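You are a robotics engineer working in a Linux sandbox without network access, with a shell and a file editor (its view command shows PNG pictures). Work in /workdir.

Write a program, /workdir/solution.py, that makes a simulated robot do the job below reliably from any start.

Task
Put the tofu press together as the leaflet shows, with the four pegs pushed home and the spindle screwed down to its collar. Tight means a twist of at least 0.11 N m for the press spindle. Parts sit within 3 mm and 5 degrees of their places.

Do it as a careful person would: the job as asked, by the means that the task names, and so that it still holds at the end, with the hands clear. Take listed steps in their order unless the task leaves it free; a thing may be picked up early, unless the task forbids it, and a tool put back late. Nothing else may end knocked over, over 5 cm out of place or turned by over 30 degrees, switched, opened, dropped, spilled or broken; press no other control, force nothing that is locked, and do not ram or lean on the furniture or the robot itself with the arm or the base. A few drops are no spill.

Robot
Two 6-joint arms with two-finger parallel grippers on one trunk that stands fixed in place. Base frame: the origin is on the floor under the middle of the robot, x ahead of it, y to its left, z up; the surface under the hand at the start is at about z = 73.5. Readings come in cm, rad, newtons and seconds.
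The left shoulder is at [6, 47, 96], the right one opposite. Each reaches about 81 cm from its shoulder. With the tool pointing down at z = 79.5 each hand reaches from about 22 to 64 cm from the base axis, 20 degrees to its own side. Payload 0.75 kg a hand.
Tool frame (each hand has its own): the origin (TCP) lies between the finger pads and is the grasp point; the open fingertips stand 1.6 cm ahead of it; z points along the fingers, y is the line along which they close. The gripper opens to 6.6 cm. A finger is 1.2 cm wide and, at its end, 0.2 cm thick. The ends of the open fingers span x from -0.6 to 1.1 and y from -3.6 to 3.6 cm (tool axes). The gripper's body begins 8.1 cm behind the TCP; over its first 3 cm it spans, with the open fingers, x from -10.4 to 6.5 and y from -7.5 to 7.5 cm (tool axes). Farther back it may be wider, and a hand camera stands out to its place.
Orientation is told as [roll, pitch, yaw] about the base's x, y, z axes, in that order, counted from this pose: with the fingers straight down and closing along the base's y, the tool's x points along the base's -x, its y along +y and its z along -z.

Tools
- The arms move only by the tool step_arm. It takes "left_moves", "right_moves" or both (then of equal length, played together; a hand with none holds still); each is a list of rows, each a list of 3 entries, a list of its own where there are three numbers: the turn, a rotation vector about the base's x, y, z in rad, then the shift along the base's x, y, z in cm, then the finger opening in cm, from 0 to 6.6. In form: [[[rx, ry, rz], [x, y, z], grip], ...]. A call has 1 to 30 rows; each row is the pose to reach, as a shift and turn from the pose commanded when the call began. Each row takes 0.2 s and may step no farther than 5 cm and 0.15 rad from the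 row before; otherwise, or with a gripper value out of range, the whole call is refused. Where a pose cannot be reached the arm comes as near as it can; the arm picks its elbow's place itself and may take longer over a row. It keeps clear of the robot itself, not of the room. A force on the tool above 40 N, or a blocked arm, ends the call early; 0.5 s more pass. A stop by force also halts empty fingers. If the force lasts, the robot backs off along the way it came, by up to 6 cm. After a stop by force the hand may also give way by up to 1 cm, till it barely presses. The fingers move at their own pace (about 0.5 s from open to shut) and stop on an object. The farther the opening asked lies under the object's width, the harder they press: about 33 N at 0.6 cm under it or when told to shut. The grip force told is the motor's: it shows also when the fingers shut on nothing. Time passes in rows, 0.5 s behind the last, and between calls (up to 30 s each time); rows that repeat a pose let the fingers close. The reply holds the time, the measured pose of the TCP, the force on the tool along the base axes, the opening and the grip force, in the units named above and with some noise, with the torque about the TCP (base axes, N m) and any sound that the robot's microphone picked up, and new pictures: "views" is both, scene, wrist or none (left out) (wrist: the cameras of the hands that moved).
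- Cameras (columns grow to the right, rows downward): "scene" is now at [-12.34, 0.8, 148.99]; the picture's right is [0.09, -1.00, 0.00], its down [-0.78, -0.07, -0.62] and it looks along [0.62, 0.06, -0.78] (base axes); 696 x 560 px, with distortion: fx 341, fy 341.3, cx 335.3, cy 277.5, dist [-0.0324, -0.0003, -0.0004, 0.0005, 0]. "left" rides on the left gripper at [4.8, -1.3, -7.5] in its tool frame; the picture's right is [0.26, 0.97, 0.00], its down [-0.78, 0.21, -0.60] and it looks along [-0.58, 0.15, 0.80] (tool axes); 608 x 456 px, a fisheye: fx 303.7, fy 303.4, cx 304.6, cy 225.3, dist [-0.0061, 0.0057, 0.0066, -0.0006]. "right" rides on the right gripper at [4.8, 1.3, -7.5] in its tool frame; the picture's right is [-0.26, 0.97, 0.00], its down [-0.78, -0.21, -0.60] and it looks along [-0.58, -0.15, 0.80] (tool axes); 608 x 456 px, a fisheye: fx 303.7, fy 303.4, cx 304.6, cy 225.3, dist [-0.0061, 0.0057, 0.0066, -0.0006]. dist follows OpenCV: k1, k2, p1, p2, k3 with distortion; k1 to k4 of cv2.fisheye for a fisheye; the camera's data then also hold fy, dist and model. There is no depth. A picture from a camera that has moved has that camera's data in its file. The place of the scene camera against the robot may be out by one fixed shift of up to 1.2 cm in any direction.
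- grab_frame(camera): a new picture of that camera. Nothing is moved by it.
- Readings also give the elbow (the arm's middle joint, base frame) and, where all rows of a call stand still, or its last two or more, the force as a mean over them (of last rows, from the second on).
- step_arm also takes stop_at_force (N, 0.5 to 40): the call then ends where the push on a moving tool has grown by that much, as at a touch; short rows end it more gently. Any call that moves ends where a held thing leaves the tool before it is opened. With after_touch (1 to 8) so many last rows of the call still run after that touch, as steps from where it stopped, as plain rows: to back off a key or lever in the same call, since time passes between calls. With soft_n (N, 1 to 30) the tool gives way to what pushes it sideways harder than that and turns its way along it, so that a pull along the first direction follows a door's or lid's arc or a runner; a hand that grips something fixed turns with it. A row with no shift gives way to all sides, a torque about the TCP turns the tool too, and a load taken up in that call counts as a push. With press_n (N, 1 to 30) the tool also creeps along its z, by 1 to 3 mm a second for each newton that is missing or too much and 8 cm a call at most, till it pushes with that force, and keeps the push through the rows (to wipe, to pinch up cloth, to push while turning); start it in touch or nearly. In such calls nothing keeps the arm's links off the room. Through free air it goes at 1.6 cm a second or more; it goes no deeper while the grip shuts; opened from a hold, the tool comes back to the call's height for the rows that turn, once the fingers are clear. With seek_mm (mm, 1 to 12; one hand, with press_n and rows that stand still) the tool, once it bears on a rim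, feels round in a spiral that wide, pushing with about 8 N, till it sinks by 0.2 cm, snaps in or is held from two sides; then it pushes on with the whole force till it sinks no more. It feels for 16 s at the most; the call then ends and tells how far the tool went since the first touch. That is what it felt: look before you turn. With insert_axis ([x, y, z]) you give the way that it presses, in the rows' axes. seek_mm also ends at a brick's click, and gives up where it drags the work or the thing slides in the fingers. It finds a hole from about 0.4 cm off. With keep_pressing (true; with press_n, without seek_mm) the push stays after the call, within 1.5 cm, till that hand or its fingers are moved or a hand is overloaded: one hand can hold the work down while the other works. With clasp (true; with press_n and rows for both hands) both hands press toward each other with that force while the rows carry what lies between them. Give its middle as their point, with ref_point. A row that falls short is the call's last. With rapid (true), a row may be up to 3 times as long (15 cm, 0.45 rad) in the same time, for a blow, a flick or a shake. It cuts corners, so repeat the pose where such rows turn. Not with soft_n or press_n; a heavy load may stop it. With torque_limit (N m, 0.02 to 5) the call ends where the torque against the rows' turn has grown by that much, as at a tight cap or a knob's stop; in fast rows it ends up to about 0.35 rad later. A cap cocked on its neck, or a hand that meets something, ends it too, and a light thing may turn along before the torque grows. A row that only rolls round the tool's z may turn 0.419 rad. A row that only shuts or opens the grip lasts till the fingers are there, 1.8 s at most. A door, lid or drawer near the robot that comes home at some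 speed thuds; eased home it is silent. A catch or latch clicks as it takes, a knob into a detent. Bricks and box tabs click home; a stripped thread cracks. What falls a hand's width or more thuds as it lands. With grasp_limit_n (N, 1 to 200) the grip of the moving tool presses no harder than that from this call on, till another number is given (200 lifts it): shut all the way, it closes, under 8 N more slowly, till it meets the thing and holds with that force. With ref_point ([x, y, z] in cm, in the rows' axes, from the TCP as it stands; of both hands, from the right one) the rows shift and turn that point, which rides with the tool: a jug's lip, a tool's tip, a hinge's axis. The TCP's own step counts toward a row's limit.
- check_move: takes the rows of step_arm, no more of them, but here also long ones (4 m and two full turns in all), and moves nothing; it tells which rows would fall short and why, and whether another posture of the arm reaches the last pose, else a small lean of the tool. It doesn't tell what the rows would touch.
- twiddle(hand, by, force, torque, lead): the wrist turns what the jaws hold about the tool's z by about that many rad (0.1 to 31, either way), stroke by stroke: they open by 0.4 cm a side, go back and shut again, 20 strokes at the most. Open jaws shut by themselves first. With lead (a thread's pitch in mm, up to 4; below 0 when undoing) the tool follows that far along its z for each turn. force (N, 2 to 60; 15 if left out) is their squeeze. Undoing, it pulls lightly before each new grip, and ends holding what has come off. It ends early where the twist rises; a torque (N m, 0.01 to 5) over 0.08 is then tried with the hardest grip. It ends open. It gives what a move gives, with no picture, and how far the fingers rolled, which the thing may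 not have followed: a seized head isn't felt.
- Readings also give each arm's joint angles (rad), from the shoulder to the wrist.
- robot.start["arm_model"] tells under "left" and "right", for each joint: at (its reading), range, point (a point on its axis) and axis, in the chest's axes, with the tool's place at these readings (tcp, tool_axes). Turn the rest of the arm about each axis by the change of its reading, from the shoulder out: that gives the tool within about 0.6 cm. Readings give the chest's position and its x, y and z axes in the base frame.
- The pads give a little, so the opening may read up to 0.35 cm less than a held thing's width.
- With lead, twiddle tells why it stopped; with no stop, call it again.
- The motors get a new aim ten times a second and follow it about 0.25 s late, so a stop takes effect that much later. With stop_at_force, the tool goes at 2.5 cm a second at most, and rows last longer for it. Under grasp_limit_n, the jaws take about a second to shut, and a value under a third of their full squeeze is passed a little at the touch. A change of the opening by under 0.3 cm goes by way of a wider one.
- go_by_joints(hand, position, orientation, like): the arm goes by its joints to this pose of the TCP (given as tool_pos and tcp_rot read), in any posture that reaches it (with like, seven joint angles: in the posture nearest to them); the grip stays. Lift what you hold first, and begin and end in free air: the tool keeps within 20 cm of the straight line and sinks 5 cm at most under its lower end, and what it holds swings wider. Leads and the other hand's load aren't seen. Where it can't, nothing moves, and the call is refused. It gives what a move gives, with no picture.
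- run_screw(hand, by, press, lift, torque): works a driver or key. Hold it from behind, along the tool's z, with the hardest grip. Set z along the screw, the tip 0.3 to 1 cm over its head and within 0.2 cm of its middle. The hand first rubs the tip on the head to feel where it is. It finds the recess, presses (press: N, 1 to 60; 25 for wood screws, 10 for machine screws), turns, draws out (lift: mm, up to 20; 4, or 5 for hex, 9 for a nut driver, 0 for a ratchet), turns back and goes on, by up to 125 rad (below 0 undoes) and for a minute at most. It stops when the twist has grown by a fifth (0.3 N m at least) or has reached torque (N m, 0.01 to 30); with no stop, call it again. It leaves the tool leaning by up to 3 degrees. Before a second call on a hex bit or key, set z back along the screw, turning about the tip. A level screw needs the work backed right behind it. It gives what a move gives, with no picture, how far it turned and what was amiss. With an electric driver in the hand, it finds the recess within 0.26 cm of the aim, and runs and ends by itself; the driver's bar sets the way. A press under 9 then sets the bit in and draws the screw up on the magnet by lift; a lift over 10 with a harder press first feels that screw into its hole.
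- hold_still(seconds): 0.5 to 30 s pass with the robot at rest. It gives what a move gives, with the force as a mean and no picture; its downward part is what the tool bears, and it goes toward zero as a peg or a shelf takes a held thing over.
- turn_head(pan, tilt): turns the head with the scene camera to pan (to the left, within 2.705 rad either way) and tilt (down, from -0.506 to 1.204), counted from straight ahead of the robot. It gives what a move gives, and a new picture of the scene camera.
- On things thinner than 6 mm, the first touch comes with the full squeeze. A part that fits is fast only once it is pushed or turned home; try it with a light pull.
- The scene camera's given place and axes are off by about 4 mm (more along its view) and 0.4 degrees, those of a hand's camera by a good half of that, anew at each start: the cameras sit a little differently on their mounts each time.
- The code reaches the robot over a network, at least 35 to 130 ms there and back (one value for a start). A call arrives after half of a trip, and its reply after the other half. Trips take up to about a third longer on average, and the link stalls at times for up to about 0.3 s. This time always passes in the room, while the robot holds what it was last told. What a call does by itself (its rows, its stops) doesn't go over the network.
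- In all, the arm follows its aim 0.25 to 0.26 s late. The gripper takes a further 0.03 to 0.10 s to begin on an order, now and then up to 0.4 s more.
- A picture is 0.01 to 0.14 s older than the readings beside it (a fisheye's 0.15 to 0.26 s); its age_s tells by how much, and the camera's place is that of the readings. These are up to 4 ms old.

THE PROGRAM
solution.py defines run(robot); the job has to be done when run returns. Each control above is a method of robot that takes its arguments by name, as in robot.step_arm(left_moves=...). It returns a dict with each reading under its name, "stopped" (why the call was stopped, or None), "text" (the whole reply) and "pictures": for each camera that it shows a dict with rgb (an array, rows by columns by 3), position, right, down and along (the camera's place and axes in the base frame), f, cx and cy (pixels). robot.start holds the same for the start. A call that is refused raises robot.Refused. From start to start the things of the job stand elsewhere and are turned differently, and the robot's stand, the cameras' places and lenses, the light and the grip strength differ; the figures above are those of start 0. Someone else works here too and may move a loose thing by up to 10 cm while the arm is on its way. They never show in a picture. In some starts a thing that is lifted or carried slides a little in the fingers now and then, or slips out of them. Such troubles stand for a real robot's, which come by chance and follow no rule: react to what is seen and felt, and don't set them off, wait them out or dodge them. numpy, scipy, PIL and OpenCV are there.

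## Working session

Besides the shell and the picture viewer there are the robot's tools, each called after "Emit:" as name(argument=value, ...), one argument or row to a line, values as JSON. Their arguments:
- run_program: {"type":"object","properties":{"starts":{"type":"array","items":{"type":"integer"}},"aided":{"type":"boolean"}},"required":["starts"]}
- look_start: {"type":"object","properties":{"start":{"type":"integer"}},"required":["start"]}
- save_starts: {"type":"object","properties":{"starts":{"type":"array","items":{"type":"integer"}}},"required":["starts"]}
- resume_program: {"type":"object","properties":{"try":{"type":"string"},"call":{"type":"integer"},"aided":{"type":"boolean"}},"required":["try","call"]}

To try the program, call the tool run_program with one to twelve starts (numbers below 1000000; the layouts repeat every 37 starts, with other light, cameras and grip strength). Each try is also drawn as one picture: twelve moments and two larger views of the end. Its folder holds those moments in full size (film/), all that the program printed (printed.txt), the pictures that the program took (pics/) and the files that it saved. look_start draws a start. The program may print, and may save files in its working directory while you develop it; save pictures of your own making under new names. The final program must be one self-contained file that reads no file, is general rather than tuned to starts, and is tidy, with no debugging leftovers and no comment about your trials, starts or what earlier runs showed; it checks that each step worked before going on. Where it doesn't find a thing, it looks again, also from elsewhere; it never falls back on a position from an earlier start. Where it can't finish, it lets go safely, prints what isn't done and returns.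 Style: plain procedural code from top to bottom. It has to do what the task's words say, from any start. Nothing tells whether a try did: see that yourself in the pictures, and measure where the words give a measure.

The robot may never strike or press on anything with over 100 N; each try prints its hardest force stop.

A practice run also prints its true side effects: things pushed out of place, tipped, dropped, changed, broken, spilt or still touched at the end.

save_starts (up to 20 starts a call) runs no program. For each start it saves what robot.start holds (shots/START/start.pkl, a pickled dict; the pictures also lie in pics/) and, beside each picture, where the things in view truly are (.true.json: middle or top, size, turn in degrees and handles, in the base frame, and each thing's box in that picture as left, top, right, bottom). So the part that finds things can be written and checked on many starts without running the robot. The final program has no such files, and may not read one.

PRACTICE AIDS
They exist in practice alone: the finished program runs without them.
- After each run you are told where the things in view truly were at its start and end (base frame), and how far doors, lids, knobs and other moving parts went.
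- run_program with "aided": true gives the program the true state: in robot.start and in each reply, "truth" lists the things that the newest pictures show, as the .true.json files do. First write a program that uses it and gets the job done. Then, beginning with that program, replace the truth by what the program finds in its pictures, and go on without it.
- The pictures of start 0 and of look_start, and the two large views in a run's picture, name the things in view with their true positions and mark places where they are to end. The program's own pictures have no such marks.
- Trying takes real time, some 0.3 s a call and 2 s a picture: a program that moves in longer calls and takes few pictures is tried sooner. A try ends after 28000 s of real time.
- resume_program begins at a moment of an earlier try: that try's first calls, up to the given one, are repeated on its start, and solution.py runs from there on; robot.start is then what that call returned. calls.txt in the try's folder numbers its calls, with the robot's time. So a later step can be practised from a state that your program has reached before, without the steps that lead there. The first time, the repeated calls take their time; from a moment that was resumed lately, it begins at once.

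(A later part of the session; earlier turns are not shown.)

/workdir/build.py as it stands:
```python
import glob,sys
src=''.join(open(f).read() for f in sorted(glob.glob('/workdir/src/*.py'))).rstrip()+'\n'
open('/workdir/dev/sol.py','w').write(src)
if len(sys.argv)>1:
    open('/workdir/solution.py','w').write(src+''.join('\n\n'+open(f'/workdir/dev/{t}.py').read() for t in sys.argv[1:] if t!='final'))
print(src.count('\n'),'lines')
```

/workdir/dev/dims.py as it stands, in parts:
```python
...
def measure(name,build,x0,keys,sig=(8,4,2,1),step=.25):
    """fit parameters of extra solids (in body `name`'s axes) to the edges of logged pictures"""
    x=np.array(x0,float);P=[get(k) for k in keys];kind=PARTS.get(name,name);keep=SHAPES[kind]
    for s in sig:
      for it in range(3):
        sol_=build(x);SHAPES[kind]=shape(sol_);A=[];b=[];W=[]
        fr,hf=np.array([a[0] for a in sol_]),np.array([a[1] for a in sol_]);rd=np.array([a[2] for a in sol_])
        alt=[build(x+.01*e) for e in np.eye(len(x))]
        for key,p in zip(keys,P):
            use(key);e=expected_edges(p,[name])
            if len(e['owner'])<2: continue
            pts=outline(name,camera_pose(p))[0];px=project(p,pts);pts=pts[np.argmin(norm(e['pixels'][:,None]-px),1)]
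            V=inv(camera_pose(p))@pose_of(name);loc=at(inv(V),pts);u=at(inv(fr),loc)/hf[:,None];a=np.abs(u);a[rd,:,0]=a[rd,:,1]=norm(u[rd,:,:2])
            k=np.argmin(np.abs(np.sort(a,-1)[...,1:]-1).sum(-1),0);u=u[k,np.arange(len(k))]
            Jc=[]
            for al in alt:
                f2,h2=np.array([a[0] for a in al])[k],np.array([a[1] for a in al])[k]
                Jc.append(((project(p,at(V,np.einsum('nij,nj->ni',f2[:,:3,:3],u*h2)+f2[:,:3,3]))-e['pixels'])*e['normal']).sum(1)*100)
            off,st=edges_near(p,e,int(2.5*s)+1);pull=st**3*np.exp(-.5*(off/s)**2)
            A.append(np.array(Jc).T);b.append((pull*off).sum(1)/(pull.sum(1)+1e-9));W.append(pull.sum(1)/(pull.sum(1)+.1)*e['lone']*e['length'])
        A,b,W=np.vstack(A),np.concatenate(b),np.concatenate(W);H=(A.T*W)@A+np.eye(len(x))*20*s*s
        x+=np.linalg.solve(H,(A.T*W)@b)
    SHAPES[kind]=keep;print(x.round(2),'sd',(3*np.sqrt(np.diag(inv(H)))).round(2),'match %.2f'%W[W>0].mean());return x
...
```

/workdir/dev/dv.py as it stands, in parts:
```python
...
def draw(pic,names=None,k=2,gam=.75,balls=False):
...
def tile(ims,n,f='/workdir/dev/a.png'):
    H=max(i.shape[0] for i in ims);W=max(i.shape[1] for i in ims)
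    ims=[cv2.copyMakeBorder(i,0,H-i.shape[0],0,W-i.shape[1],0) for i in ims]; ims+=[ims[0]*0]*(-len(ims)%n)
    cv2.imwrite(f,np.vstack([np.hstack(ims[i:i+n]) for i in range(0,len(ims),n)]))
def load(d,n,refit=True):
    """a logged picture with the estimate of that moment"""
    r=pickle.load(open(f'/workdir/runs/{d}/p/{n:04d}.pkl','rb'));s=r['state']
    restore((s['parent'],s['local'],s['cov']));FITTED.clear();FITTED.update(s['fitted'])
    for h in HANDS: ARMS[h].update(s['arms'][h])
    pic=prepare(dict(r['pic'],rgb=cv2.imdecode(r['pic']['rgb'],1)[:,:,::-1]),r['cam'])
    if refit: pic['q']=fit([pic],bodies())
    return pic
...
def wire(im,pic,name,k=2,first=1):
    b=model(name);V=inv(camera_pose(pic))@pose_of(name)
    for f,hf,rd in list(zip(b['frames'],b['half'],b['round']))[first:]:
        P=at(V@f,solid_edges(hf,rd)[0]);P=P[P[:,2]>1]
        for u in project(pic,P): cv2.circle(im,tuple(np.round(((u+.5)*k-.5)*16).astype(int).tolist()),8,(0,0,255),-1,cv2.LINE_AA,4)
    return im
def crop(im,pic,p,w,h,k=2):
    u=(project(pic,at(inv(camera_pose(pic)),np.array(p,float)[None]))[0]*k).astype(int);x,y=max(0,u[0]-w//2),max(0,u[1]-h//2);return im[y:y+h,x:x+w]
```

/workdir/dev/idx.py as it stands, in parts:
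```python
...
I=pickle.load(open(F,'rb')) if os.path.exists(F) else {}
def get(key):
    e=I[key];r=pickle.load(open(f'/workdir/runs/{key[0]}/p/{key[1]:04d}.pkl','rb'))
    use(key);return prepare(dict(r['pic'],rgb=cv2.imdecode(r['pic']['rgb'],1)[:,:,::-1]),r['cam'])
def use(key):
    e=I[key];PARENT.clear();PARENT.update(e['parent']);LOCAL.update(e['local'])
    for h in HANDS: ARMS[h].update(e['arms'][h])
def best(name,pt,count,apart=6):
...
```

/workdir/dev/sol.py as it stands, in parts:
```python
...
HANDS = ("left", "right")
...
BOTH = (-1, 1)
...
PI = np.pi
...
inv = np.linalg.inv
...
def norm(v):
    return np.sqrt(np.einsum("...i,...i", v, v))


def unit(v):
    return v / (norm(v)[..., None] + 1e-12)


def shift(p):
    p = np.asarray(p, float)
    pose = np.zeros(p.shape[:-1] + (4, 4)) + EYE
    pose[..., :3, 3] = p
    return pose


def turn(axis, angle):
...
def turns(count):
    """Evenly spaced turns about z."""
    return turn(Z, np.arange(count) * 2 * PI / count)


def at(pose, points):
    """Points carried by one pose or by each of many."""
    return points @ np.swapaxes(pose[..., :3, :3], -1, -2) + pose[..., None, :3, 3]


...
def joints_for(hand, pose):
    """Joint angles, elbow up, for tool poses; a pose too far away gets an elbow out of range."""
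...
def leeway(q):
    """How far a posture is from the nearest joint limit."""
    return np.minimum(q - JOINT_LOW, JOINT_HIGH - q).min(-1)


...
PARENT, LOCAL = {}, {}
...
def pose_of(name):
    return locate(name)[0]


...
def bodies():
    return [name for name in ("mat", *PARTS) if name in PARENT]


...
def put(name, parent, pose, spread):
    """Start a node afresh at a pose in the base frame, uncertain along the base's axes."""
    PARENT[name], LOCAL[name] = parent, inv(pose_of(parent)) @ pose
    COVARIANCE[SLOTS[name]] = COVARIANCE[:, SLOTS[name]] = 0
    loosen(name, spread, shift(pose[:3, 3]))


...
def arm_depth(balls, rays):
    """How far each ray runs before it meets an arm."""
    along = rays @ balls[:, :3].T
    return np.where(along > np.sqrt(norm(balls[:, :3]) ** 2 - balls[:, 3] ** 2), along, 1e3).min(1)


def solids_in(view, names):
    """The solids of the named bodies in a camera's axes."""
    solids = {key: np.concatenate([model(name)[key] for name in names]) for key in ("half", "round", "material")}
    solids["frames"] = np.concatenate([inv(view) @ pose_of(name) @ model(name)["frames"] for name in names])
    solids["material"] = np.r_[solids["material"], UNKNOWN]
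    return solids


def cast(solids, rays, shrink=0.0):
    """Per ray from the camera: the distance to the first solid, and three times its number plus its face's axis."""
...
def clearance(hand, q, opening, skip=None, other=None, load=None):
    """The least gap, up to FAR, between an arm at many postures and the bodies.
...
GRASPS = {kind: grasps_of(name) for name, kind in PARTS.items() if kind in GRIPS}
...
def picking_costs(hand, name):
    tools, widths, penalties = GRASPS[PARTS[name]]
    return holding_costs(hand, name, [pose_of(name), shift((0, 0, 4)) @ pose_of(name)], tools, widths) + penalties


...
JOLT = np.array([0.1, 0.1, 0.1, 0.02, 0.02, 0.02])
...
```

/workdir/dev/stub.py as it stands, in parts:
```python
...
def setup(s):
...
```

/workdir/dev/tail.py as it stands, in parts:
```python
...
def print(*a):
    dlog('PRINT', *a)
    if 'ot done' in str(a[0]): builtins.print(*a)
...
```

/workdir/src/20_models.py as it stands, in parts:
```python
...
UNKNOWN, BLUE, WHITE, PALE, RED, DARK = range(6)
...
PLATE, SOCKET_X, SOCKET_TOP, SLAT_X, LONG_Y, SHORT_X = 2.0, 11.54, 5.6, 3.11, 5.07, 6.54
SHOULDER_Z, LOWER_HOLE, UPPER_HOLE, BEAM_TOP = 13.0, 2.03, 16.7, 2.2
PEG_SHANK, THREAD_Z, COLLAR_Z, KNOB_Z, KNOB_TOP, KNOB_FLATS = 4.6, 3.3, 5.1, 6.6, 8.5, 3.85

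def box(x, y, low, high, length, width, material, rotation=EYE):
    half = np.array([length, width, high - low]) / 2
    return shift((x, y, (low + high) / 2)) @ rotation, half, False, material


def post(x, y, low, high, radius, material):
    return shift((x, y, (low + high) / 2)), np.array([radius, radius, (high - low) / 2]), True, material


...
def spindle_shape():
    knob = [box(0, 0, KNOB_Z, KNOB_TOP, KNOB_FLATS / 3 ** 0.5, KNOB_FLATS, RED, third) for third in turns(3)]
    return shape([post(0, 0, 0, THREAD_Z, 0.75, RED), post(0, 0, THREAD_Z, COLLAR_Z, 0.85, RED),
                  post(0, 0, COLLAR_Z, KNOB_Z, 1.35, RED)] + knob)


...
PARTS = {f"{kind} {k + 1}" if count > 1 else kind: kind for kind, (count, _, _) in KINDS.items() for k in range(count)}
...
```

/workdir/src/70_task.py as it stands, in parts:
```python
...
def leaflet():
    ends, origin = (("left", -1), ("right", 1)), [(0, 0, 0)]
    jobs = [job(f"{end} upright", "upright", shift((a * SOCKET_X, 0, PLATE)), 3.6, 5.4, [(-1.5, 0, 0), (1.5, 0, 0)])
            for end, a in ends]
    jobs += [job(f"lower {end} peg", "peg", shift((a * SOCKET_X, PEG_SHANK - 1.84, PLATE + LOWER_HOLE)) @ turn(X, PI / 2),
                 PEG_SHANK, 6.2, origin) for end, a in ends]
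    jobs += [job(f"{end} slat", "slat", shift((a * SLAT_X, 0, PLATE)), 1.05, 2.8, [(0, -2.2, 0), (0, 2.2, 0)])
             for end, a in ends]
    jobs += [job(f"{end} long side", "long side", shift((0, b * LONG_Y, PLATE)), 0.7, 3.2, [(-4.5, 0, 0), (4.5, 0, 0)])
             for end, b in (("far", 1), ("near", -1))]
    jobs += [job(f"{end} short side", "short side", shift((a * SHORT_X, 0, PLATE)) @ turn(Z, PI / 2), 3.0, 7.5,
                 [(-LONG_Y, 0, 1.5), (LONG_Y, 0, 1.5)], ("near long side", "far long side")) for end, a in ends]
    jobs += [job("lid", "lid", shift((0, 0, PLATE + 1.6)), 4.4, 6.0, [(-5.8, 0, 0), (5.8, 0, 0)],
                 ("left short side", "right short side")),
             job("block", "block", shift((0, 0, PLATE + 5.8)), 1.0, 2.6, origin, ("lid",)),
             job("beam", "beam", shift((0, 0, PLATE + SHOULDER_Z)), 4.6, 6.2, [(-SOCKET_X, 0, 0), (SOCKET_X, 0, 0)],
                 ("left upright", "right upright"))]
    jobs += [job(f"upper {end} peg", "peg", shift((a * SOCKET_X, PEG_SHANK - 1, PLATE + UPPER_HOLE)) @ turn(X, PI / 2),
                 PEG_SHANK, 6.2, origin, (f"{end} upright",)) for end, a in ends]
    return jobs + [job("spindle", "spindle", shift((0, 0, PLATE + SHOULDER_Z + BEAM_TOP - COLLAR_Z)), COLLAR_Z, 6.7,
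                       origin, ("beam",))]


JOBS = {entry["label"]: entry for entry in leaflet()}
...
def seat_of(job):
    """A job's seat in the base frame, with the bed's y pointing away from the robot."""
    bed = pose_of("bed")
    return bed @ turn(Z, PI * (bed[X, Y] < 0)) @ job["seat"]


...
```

View /workdir/dev/a.png

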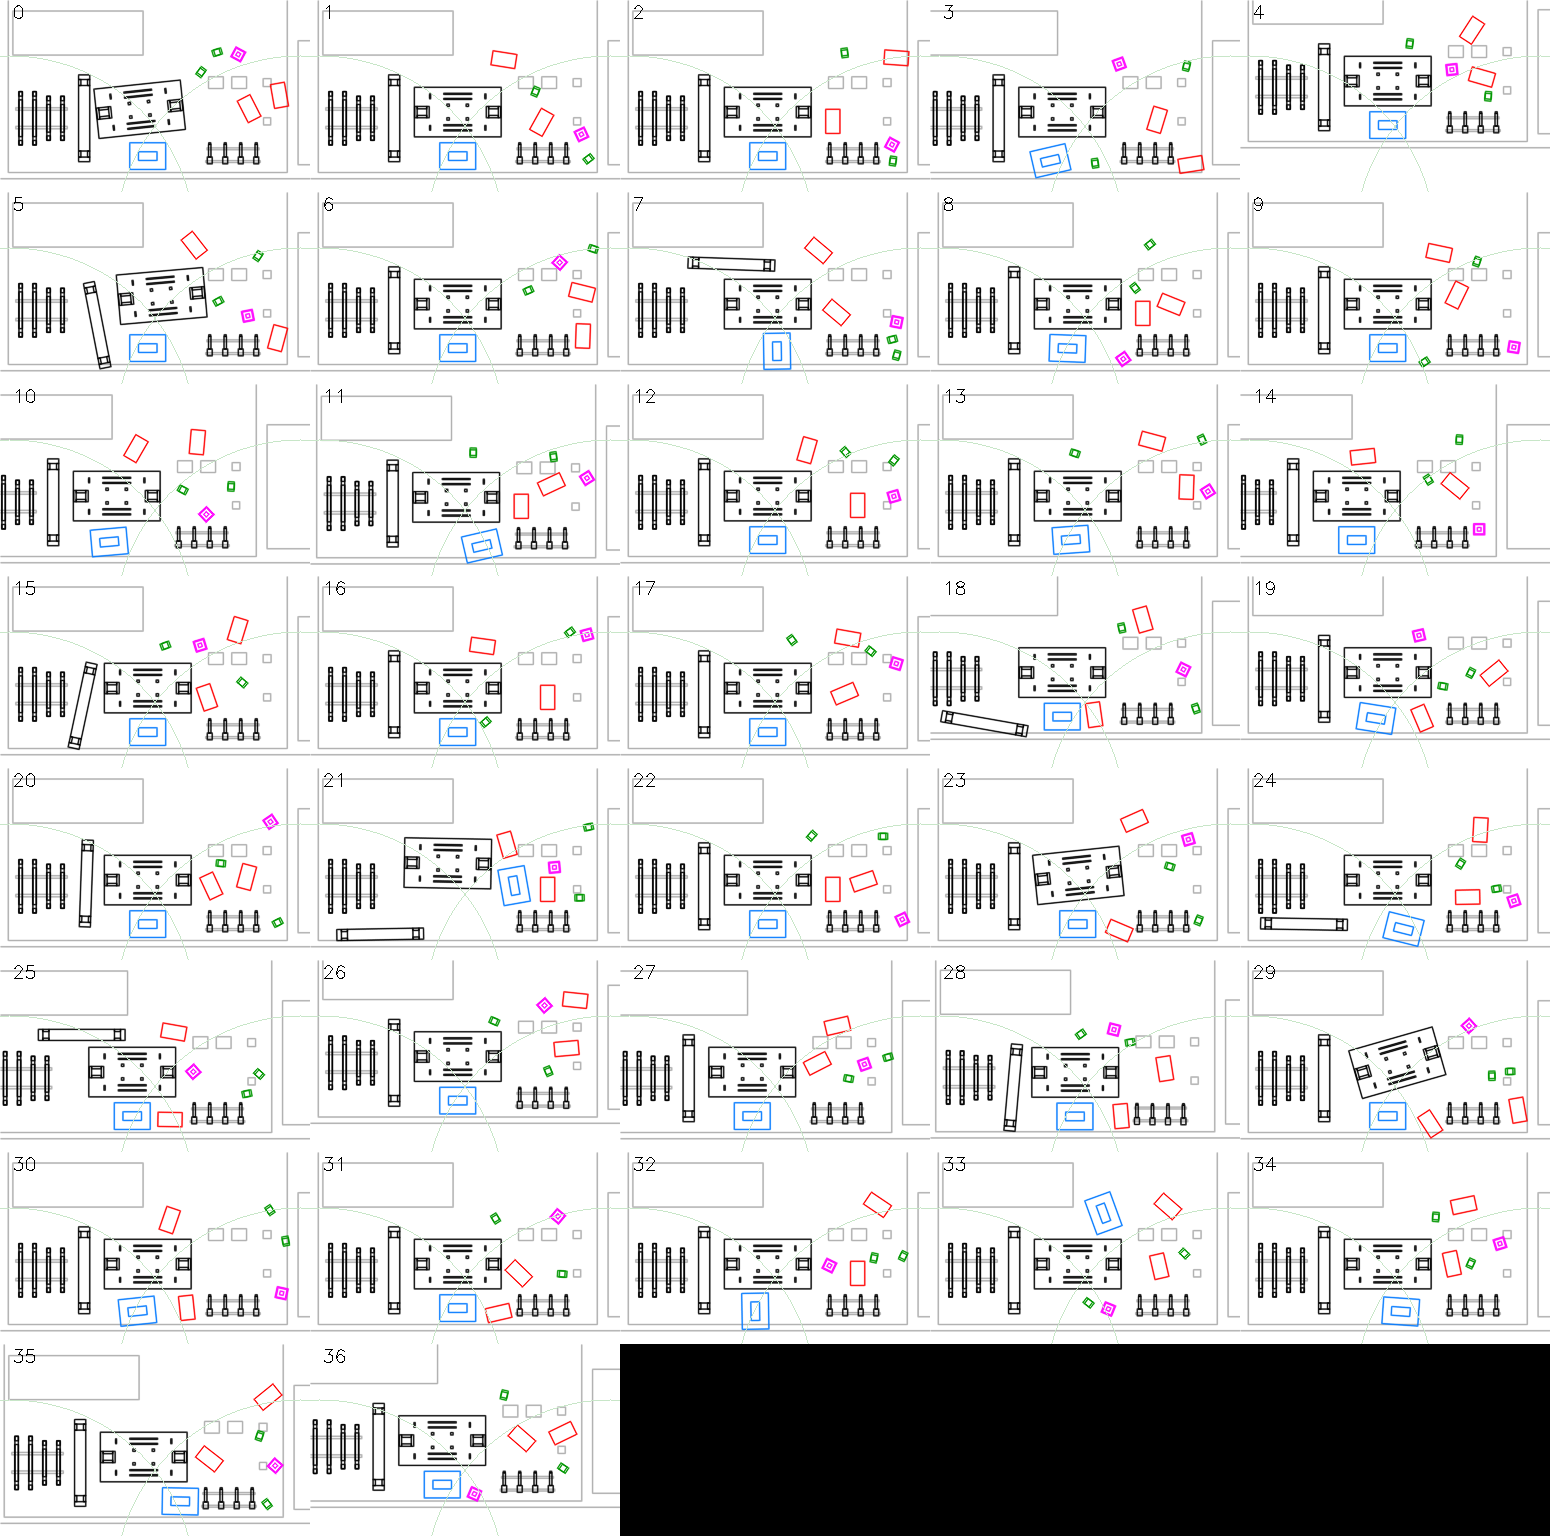

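```bash
cd /workdir/dev && cat ../runs/007_*/log.txt | grep TEXT | grep -v "stops so far" | cut -c13-110 | sort | uniq -c | sort -rn | head -8; cat > v3.py <<'E'
from idx import *
ims=[]
def views(name,pt,ok,count):
    S=[]
    for key,e in I.items():
        for n in [n for n in PARTS if PARTS[n]==name and n in e['parent']]:
            use(key);V=inv(e['view'])@pose_of(n);p=at(V,np.array([pt],float));c=inv(V)[:3,3]-pt
            if (np.abs(unit(p)[0,:2])<(.65,.5)).all() and p[0,2]>0 and arm_depth(e['balls'],unit(p))[0]>norm(p)[0] and ok(unit(c)) and cast(solids_in(e['view'],bodies()),unit(p))[0][0]>norm(p)[0]-2: S.append((norm(p)[0],key,n,c))
    out=[]
    for d,key,n,c in sorted(S,key=lambda s:s[0]):
        if all(norm(c-o[2])>4 for o in out): out.append((key,n,c))
    return out[:count]
if __name__=='__main__':
  for name,pt,ok in (('upright',(0,0,15.5),lambda c:abs(c[1])>.55),('spindle',(0,0,4),lambda c:abs(c[2])<.75)):
    for key,n,c in views(name,pt,ok,5):
        p=get(key);ims.append(crop(draw(p,k=3,gam=.6),p,at(pose_of(n),np.array([pt]))[0],310,450,3));print(key,n,p and I[key]['q'][n])
  tile(ims,5)
E
python v3.py
```

```text
      7 TEXT stopped in row 1 (right hand): the force on the tool passed its limit at 40 N (the readings a
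      1 TEXT stopped in row 2 (right hand): the force on the tool passed its limit at 41 N (the readings a
('007_start0', 44) upright 1 (np.float64(75.51082006395092), np.float64(0.6306090099738809))
('007_start7', 418) upright 2 (np.float64(81.04426578895905), np.float64(0.6233881994810619))
('007_start0', 104) upright 2 (np.float64(109.15154396032003), np.float64(0.7739277741496249))
('007_start0', 73) upright 1 (np.float64(85.45), np.float64(0.6972057638312175))
('007_start0', 28) upright 1 (np.float64(112.2842953708856), np.float64(0.7678934558483728))
('007_start0', 366) spindle (np.float64(74.2057101366146), np.float64(0.6254269116294653))
('007_start0', 361) spindle (np.float64(108.10480340157122), np.float64(0.7062283289773597))
('007_start10', 97) spindle (np.float64(108.89543096735738), np.float64(0.7288293546069535))
('007_start2', 397) spindle (np.float64(127.83685611216634), np.float64(0.7163032651755246))
('007_start10', 92) spindle (np.float64(110.24922941043434), np.float64(0.7311630972144096))
```

View /workdir/dev/a.png

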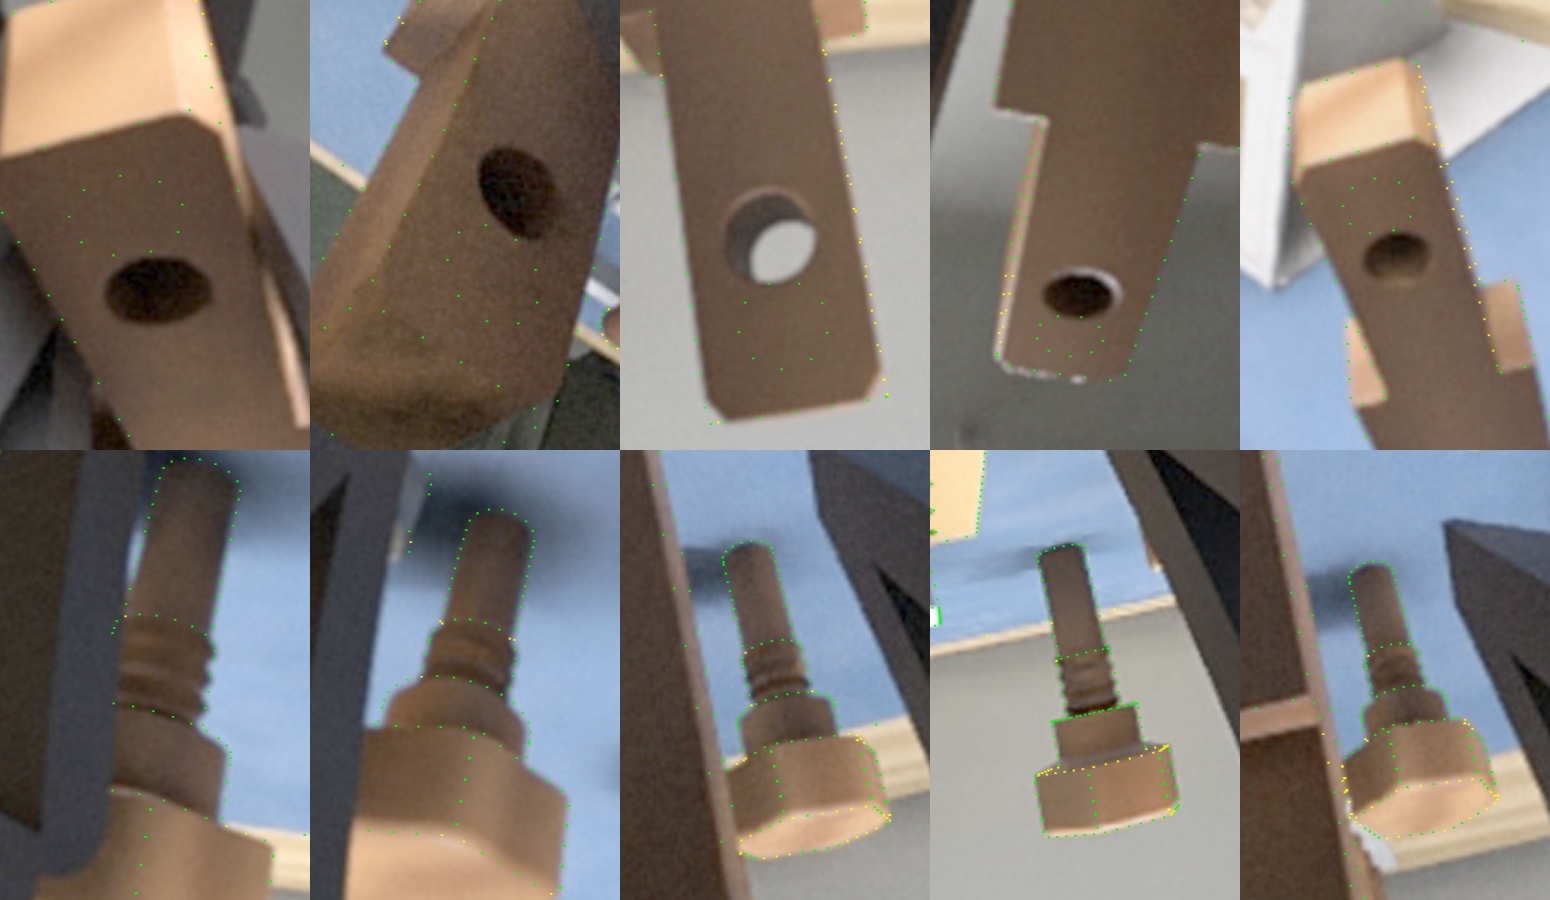

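```bash
cd /workdir/dev && sed -i 's/x=np.array(x0,float);P=\[get(k) for k in keys\];kind=PARTS.get(name,name)/NM=[k[1] if len(k)==3 else name for k in keys];keys=[k[0] if len(k)==3 else k for k in keys];x=np.array(x0,float);P=[get(k) for k in keys];kind=PARTS.get(name,name)/; s/for key,p in zip(keys,P):/for key,p,name in zip(keys,P,NM):/' dims.py && cat > d3.py <<'E'
from dims import *
from v3 import views
def disc(y,z,r,x=0): return (shift((x,y,z))@turn(X,PI/2),np.array([r,r,.012]),True,WHITE)
K=views('upright',(0,0,15.5),lambda c:abs(c[1])>.55,25)
measure('upright',lambda x:[box(0,0,0,x[0],x[1],2,RED),box(0,0,x[0],x[2],x[3],2,RED)]+[disc(y,x[4],x[5]) for y in BOTH]+[disc(y,x[6],x[5]) for y in BOTH],[13,3,17.6,1.8,15.68,.45,2.03],K,(3,2,1))
K=views('spindle',(0,0,4),lambda c:abs(c[2])<.9,25)
def sp(x): return [post(0,0,0,x[0],x[4],RED),post(0,0,x[0],x[1],x[5],RED),post(0,0,x[1],x[2],x[6],RED)]+[box(0,0,x[2],x[3],x[7]/3**.5,x[7],RED,t) for t in turns(3)]
measure('spindle',sp,[3.3,5.1,6.6,8.5,.75,.85,1.35,3.85],K,(3,2,1))
E
python d3.py; python - <<'E'
import cv2,glob
print(glob.glob('/workdir/dev/*.png'),glob.glob('/workdir/pics/*')[:5])
E
cat > v4.py <<'E'
from idx import *
ims=[]
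pt=(19,22,10)
S=[]
for key in best('mat',pt,40,3):
    use(key);V=inv(I[key]['view'])@pose_of('mat');c=unit(inv(V)[:3,3]-pt)
    if c[0]<-.6: S.append(key)
for key in S[:2]:
    p=get(key);ims.append(cv2.resize(p['rgb'][:,:,::-1],None,fx=1.3,fy=1.3))
tile(ims,2)
E

```

```text
[12.99  3.01 17.61  1.79 15.75  0.46  1.22] sd [0.02 0.02 0.02 0.02 0.02 0.02 0.22] match 0.51
[3.32 5.11 6.61 8.45 0.75 0.86 1.31 3.88] sd [0.06 0.03 0.03 0.03 0.02 0.03 0.03 0.04] match 0.42
['/workdir/dev/a.png', '/workdir/dev/b.png'] []
```

```bash
cd /workdir && python - <<'E'
f='src/20_models.py';s=open(f).read()
s=s.replace("13.0, 2.03, 16.7, 2.2","13.0, 2.03, 15.75, 2.2").replace("6.6, 8.5, 3.85","6.6, 8.45, 3.88").replace("KNOB_Z, 1.35, RED","KNOB_Z, 1.31, RED")
open(f,'w').write(s)
f='src/70_task.py';s=open(f).read()
s=s.replace("PEG_SHANK - 1, PLATE + UPPER_HOLE","PEG_SHANK - 1.8, PLATE + UPPER_HOLE")
open(f,'w').write(s)
E
python build.py; cd dev; cat > g1.py <<'E'
from stub import *
for s in (1,25,14,16,21,4):
    r=setup(s);del PARENT['spindle']
    kind='upright' if s==4 else 'slat'
    if s!=4:
        for k,l in enumerate(['left upright','right upright']): put(f'upright {k+1}','bed',seat_of(JOBS[l]),JOLT)
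    for n in (kind+' 1',kind+' 2'):
        tools,w,pen=GRASPS[kind];P=pose_of(n)
        for h in HANDS:
            T=P@tools;q=joints_for(h,T);ok=leeway(q)>.04
            up=ok&(leeway(joints_for(h,shift((0,0,4))@T))>.04);bk=up&(leeway(joints_for(h,T@shift((0,0,-5))))>.04)
            if ok.any(): print(s,n,P[:3,3].round(),h,ok.sum(),up.sum(),bk.sum(),'gap',clearance(h,q[ok],np.broadcast_to(w,ok.shape)[ok]+.6,n).max().round(2),picking_costs(h,n).min().round(1))
# reach map for a slat
r=setup(2)
for n in bodies():
    if n not in ('mat','slat 1'): del PARENT[n]
for x in (74,70,66,62):
    print(x,end=': ')
    for y in (20,10,0,-10,-20,-30,-40):
        o=''
        for a in range(0,180,15):
            put('slat 1','mat',shift((x,y,74.7))@turn(Z,np.radians(a)),JOLT);o+='#' if min(picking_costs(h,'slat 1').min() for h in HANDS)<99 else '.'
        print(o,end=' ')
    print()
E
python g1.py; grep -v "stops so far" ../runs/007_start0/log.txt | grep -E "JOB|GRIP|PRINT|REGAIN" | tail -32 | cut -c1-150
```

```text
1605 lines
1 slat 2 [ 45. -25.  75.] right 364 364 352 gap 0.5 0.8
25 slat 1 [61. -6. 75.] right 4 4 4 gap 0.26 2.3
25 slat 2 [33. -5. 75.] left 226 226 214 gap 0.5 0.8
25 slat 2 [33. -5. 75.] right 263 263 252 gap 0.5 0.7
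14 slat 1 [61. 10. 75.] left 22 22 22 gap 0.24 2.0
14 slat 2 [ 51. -19.  75.] right 232 232 226 gap 0.5 0.7
16 slat 2 [ 45. -26.  75.] right 288 288 276 gap 0.5 0.7
21 slat 1 [ 59. -13.  75.] right 168 168 162 gap -0.36 inf
21 slat 2 [ 45. -26.  75.] right 288 288 276 gap 0.5 0.7
4 upright 1 [ 53. -30.  75.] right 338 336 310 gap 3.0 0.2
74: ............ ............ ............ ............ ......###... .....#####.. ....##...... 
70: ............ ............ ............ .......#.... .....######. ....#######. ...###...... 
66: ...#####.... ...####..... ............ ......#####. .....####### ...######### ..####...### 
62: #########... .#######.... ..###...###. .....####### ....#######. ############ ######.##### 
 172  209.7 PRINT lower left peg: the right hand missed the peg
 183  223.7 GRIP right peg 1 w 0.66 0.8 at [ 0.6 -0.   2.7] z [-1.  0.  0.] tilt 0 off [-0.01  0.    0.07  0.    0.    0.  ]
 202  254.4 GRIP left peg 1 w 1.43 1.6 at [-0.27  0.    6.77] z [ 0.77 -0.   -0.64] tilt 47 off [ 0.08  0.   -0.03 -0.   -0.   -0.  ]
 238  296.7 JOB lower right peg
 252  317.1 PRINT lower right peg: the right arm was stopped: stopped in row 2 (right hand): the force on the tool passed its limit at 41 N (the readi
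 266  332.5 GRIP right peg 2 w 1.26 1.6 at [ 0.62 -0.17  5.96] z [-0.95  0.25 -0.17] tilt 10 off [ 0.2  -0.01  0.29  0.    0.01 -0.  ]
 272  343.7 REGAIN peg 2 False
 272  343.7 REGAIN peg 4 False
 279  350.0 REGAIN peg 2 True
 279  350.0 REGAIN peg 4 False
 286  356.4 REGAIN peg 4 False
 293  362.0 REGAIN peg 4 False
 300  367.8 REGAIN peg 4 False
 306  373.3 REGAIN peg 4 False
 309  374.9 REGAIN peg 4 True
 358  416.3 JOB left slat
 370  430.8 GRIP right slat 1 w 4.49 4.6 at [ 0.  -0.3  2.1] z [ 0.  0. -1.] tilt 0 off [ 0.1   0.    0.04 -0.    0.    0.  ]
 378  451.7 REGAIN peg 2 True
 386  459.3 GRIP left slat 1 w 4.49 4.6 at [-0.    2.89  0.61] z [-0.    0.17  0.98] tilt 107 off [-0.13  0.   -0.04  0.   -0.    0.  ]
 402  475.2 GRIP right slat 1 w 4.49 4.6 at [-0.   -1.7   1.85] z [ 0.  0. -1.] tilt 78 off [-0.04 -0.   -0.01  0.   -0.    0.  ]
 410  493.4 REGAIN peg 4 False
 421  505.2 GRIP left slat 1 w 4.49 4.6 at [-0.    3.32  0.98] z [ 0.   -0.64  0.77] tilt 69 off [-0.02  0.    0.01 -0.   -0.   -0.  ]
 428  518.4 REGAIN peg 4 True
 437  528.3 GRIP right slat 1 w 4.49 4.6 at [0.   0.19 1.89] z [ 0.    0.17 -0.98] tilt 102 off [ 0.05  0.   -0.03  0.   -0.    0.  ]
 452  544.0 GRIP left slat 1 w 4.49 4.6 at [-0.    3.35  1.09] z [ 0.   -0.77  0.64] tilt 65 off [ 0.03  0.   -0.03 -0.   -0.   -0.  ]
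 470  572.4 GRIP right slat 1 w 4.49 4.6 at [-0.   -1.86  1.74] z [ 0.    0.94 -0.34] tilt 75 off [ 0.01  0.   -0.03  0.   -0.    0.  ]
 487  597.1 GRIP left slat 1 w 4.49 4.6 at [-0.    3.1   2.04] z [ 0.   -0.17 -0.98] tilt 66 off [ 0.1   0.   -0.14 -0.    0.    0.  ]
 534  653.6 JOB right slat
 534  653.6 PRINT right slat: no hand can grip the slat
 534  653.6 PRINT right slat: no hand can grip the slat
 534  653.6 PRINT right slat: no hand can grip the slat
 534  653.6 PRINT Not done: right slat
```

```bash
cd /workdir/dev && cat > v5.py <<'E'
from idx import *
ims=[]
pt=(-5,-50,2)
for key in best('mat',pt,40,8)[2:26:4]:
    p=get(key);ims.append(cv2.resize(wire(draw(p,k=2),p,'mat',2),None,fx=.43,fy=.43,interpolation=cv2.INTER_AREA));print(key)
for s in (3,8,15,22,30,33):
    st=pickle.load(open(f'/workdir/shots/{s}/start.pkl','rb'));ims.append(st['pictures']['scene']['rgb'][100:400,173:,::-1].copy())
tile(ims,3)
E
python v5.py
```

```text
('007_start7', 129)
('007_start0', 19)
('007_start2', 388)
('007_start7', 125)
```

View /workdir/dev/a.png

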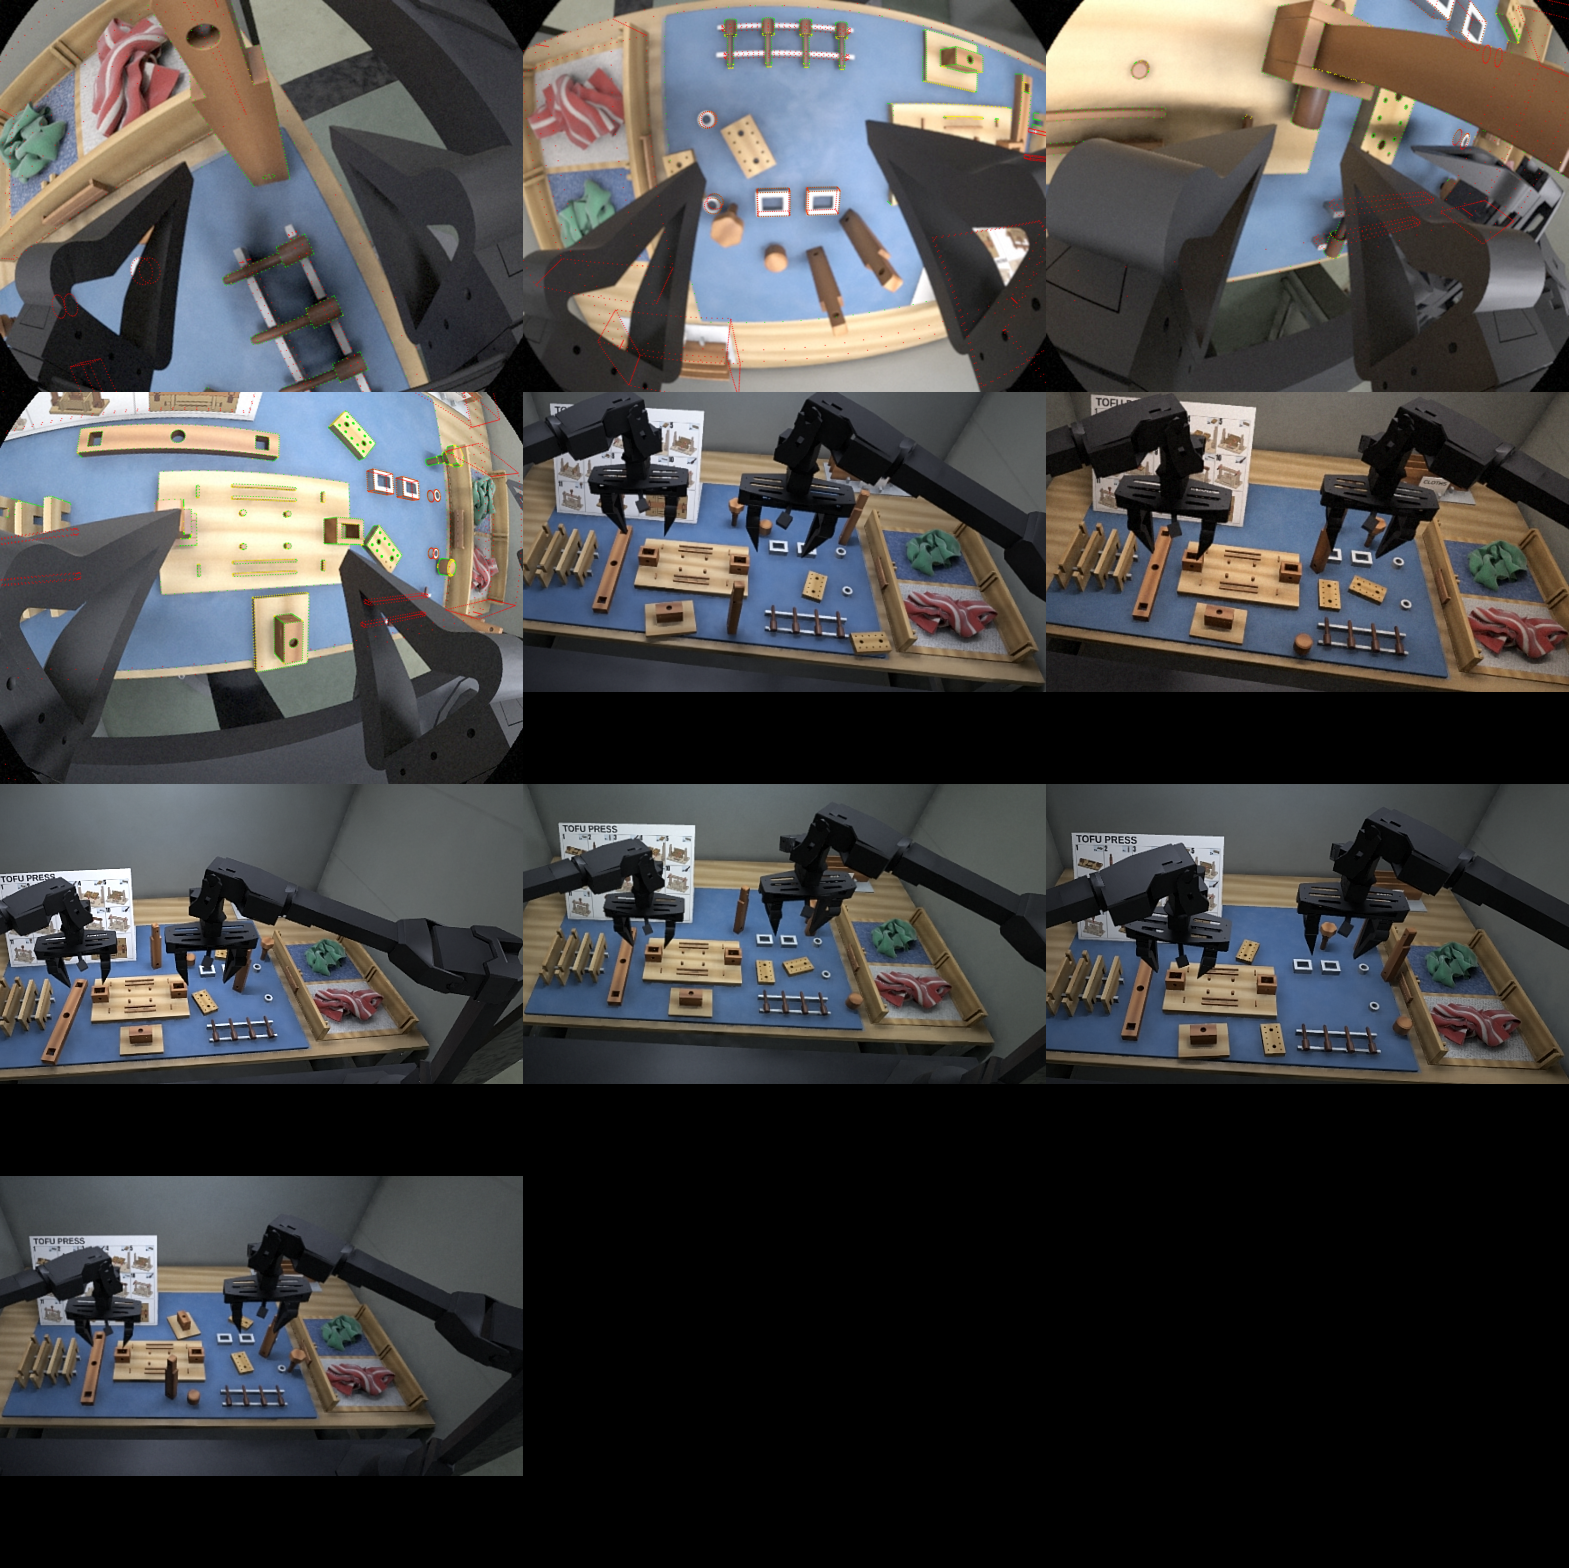

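```bash
cd /workdir/dev && cat > d4.py <<'E'
from dims import *
K=best('mat',(-5,-49,4),30,5)+[k for k in I if k[1]==13]
for top in (5,6.5,8): measure('mat',lambda x:[box(x[0],x[1],-1.2,x[2],x[3],x[4],PALE),box(0,0,-1.2,0,56,90,BLUE)],[-5.5,-49,top,40,1],K,(4,2,1))
E
python d4.py; cat > v5.py <<'E'
from idx import *
ims=[]
for key in [k for k in I if k[1]==13][:2]:
    p=get(key);ims.append(crop(wire(draw(p,k=3),p,'mat',3),p,at(pose_of('mat'),np.array([(0,-55,3)]))[0],700,560,3))
tile(ims,2)
E
python v5.py
```

```text
[ -5.57 -48.58   5.38  40.81   0.92] sd [0.07 0.03 0.06 0.14 0.06] match 0.26
[ -5.54 -48.59   5.76  40.9    0.81] sd [0.07 0.03 0.07 0.15 0.07] match 0.25
[ -5.56 -48.88   7.57  40.87   1.44] sd [0.07 0.03 0.07 0.14 0.07] match 0.21
```

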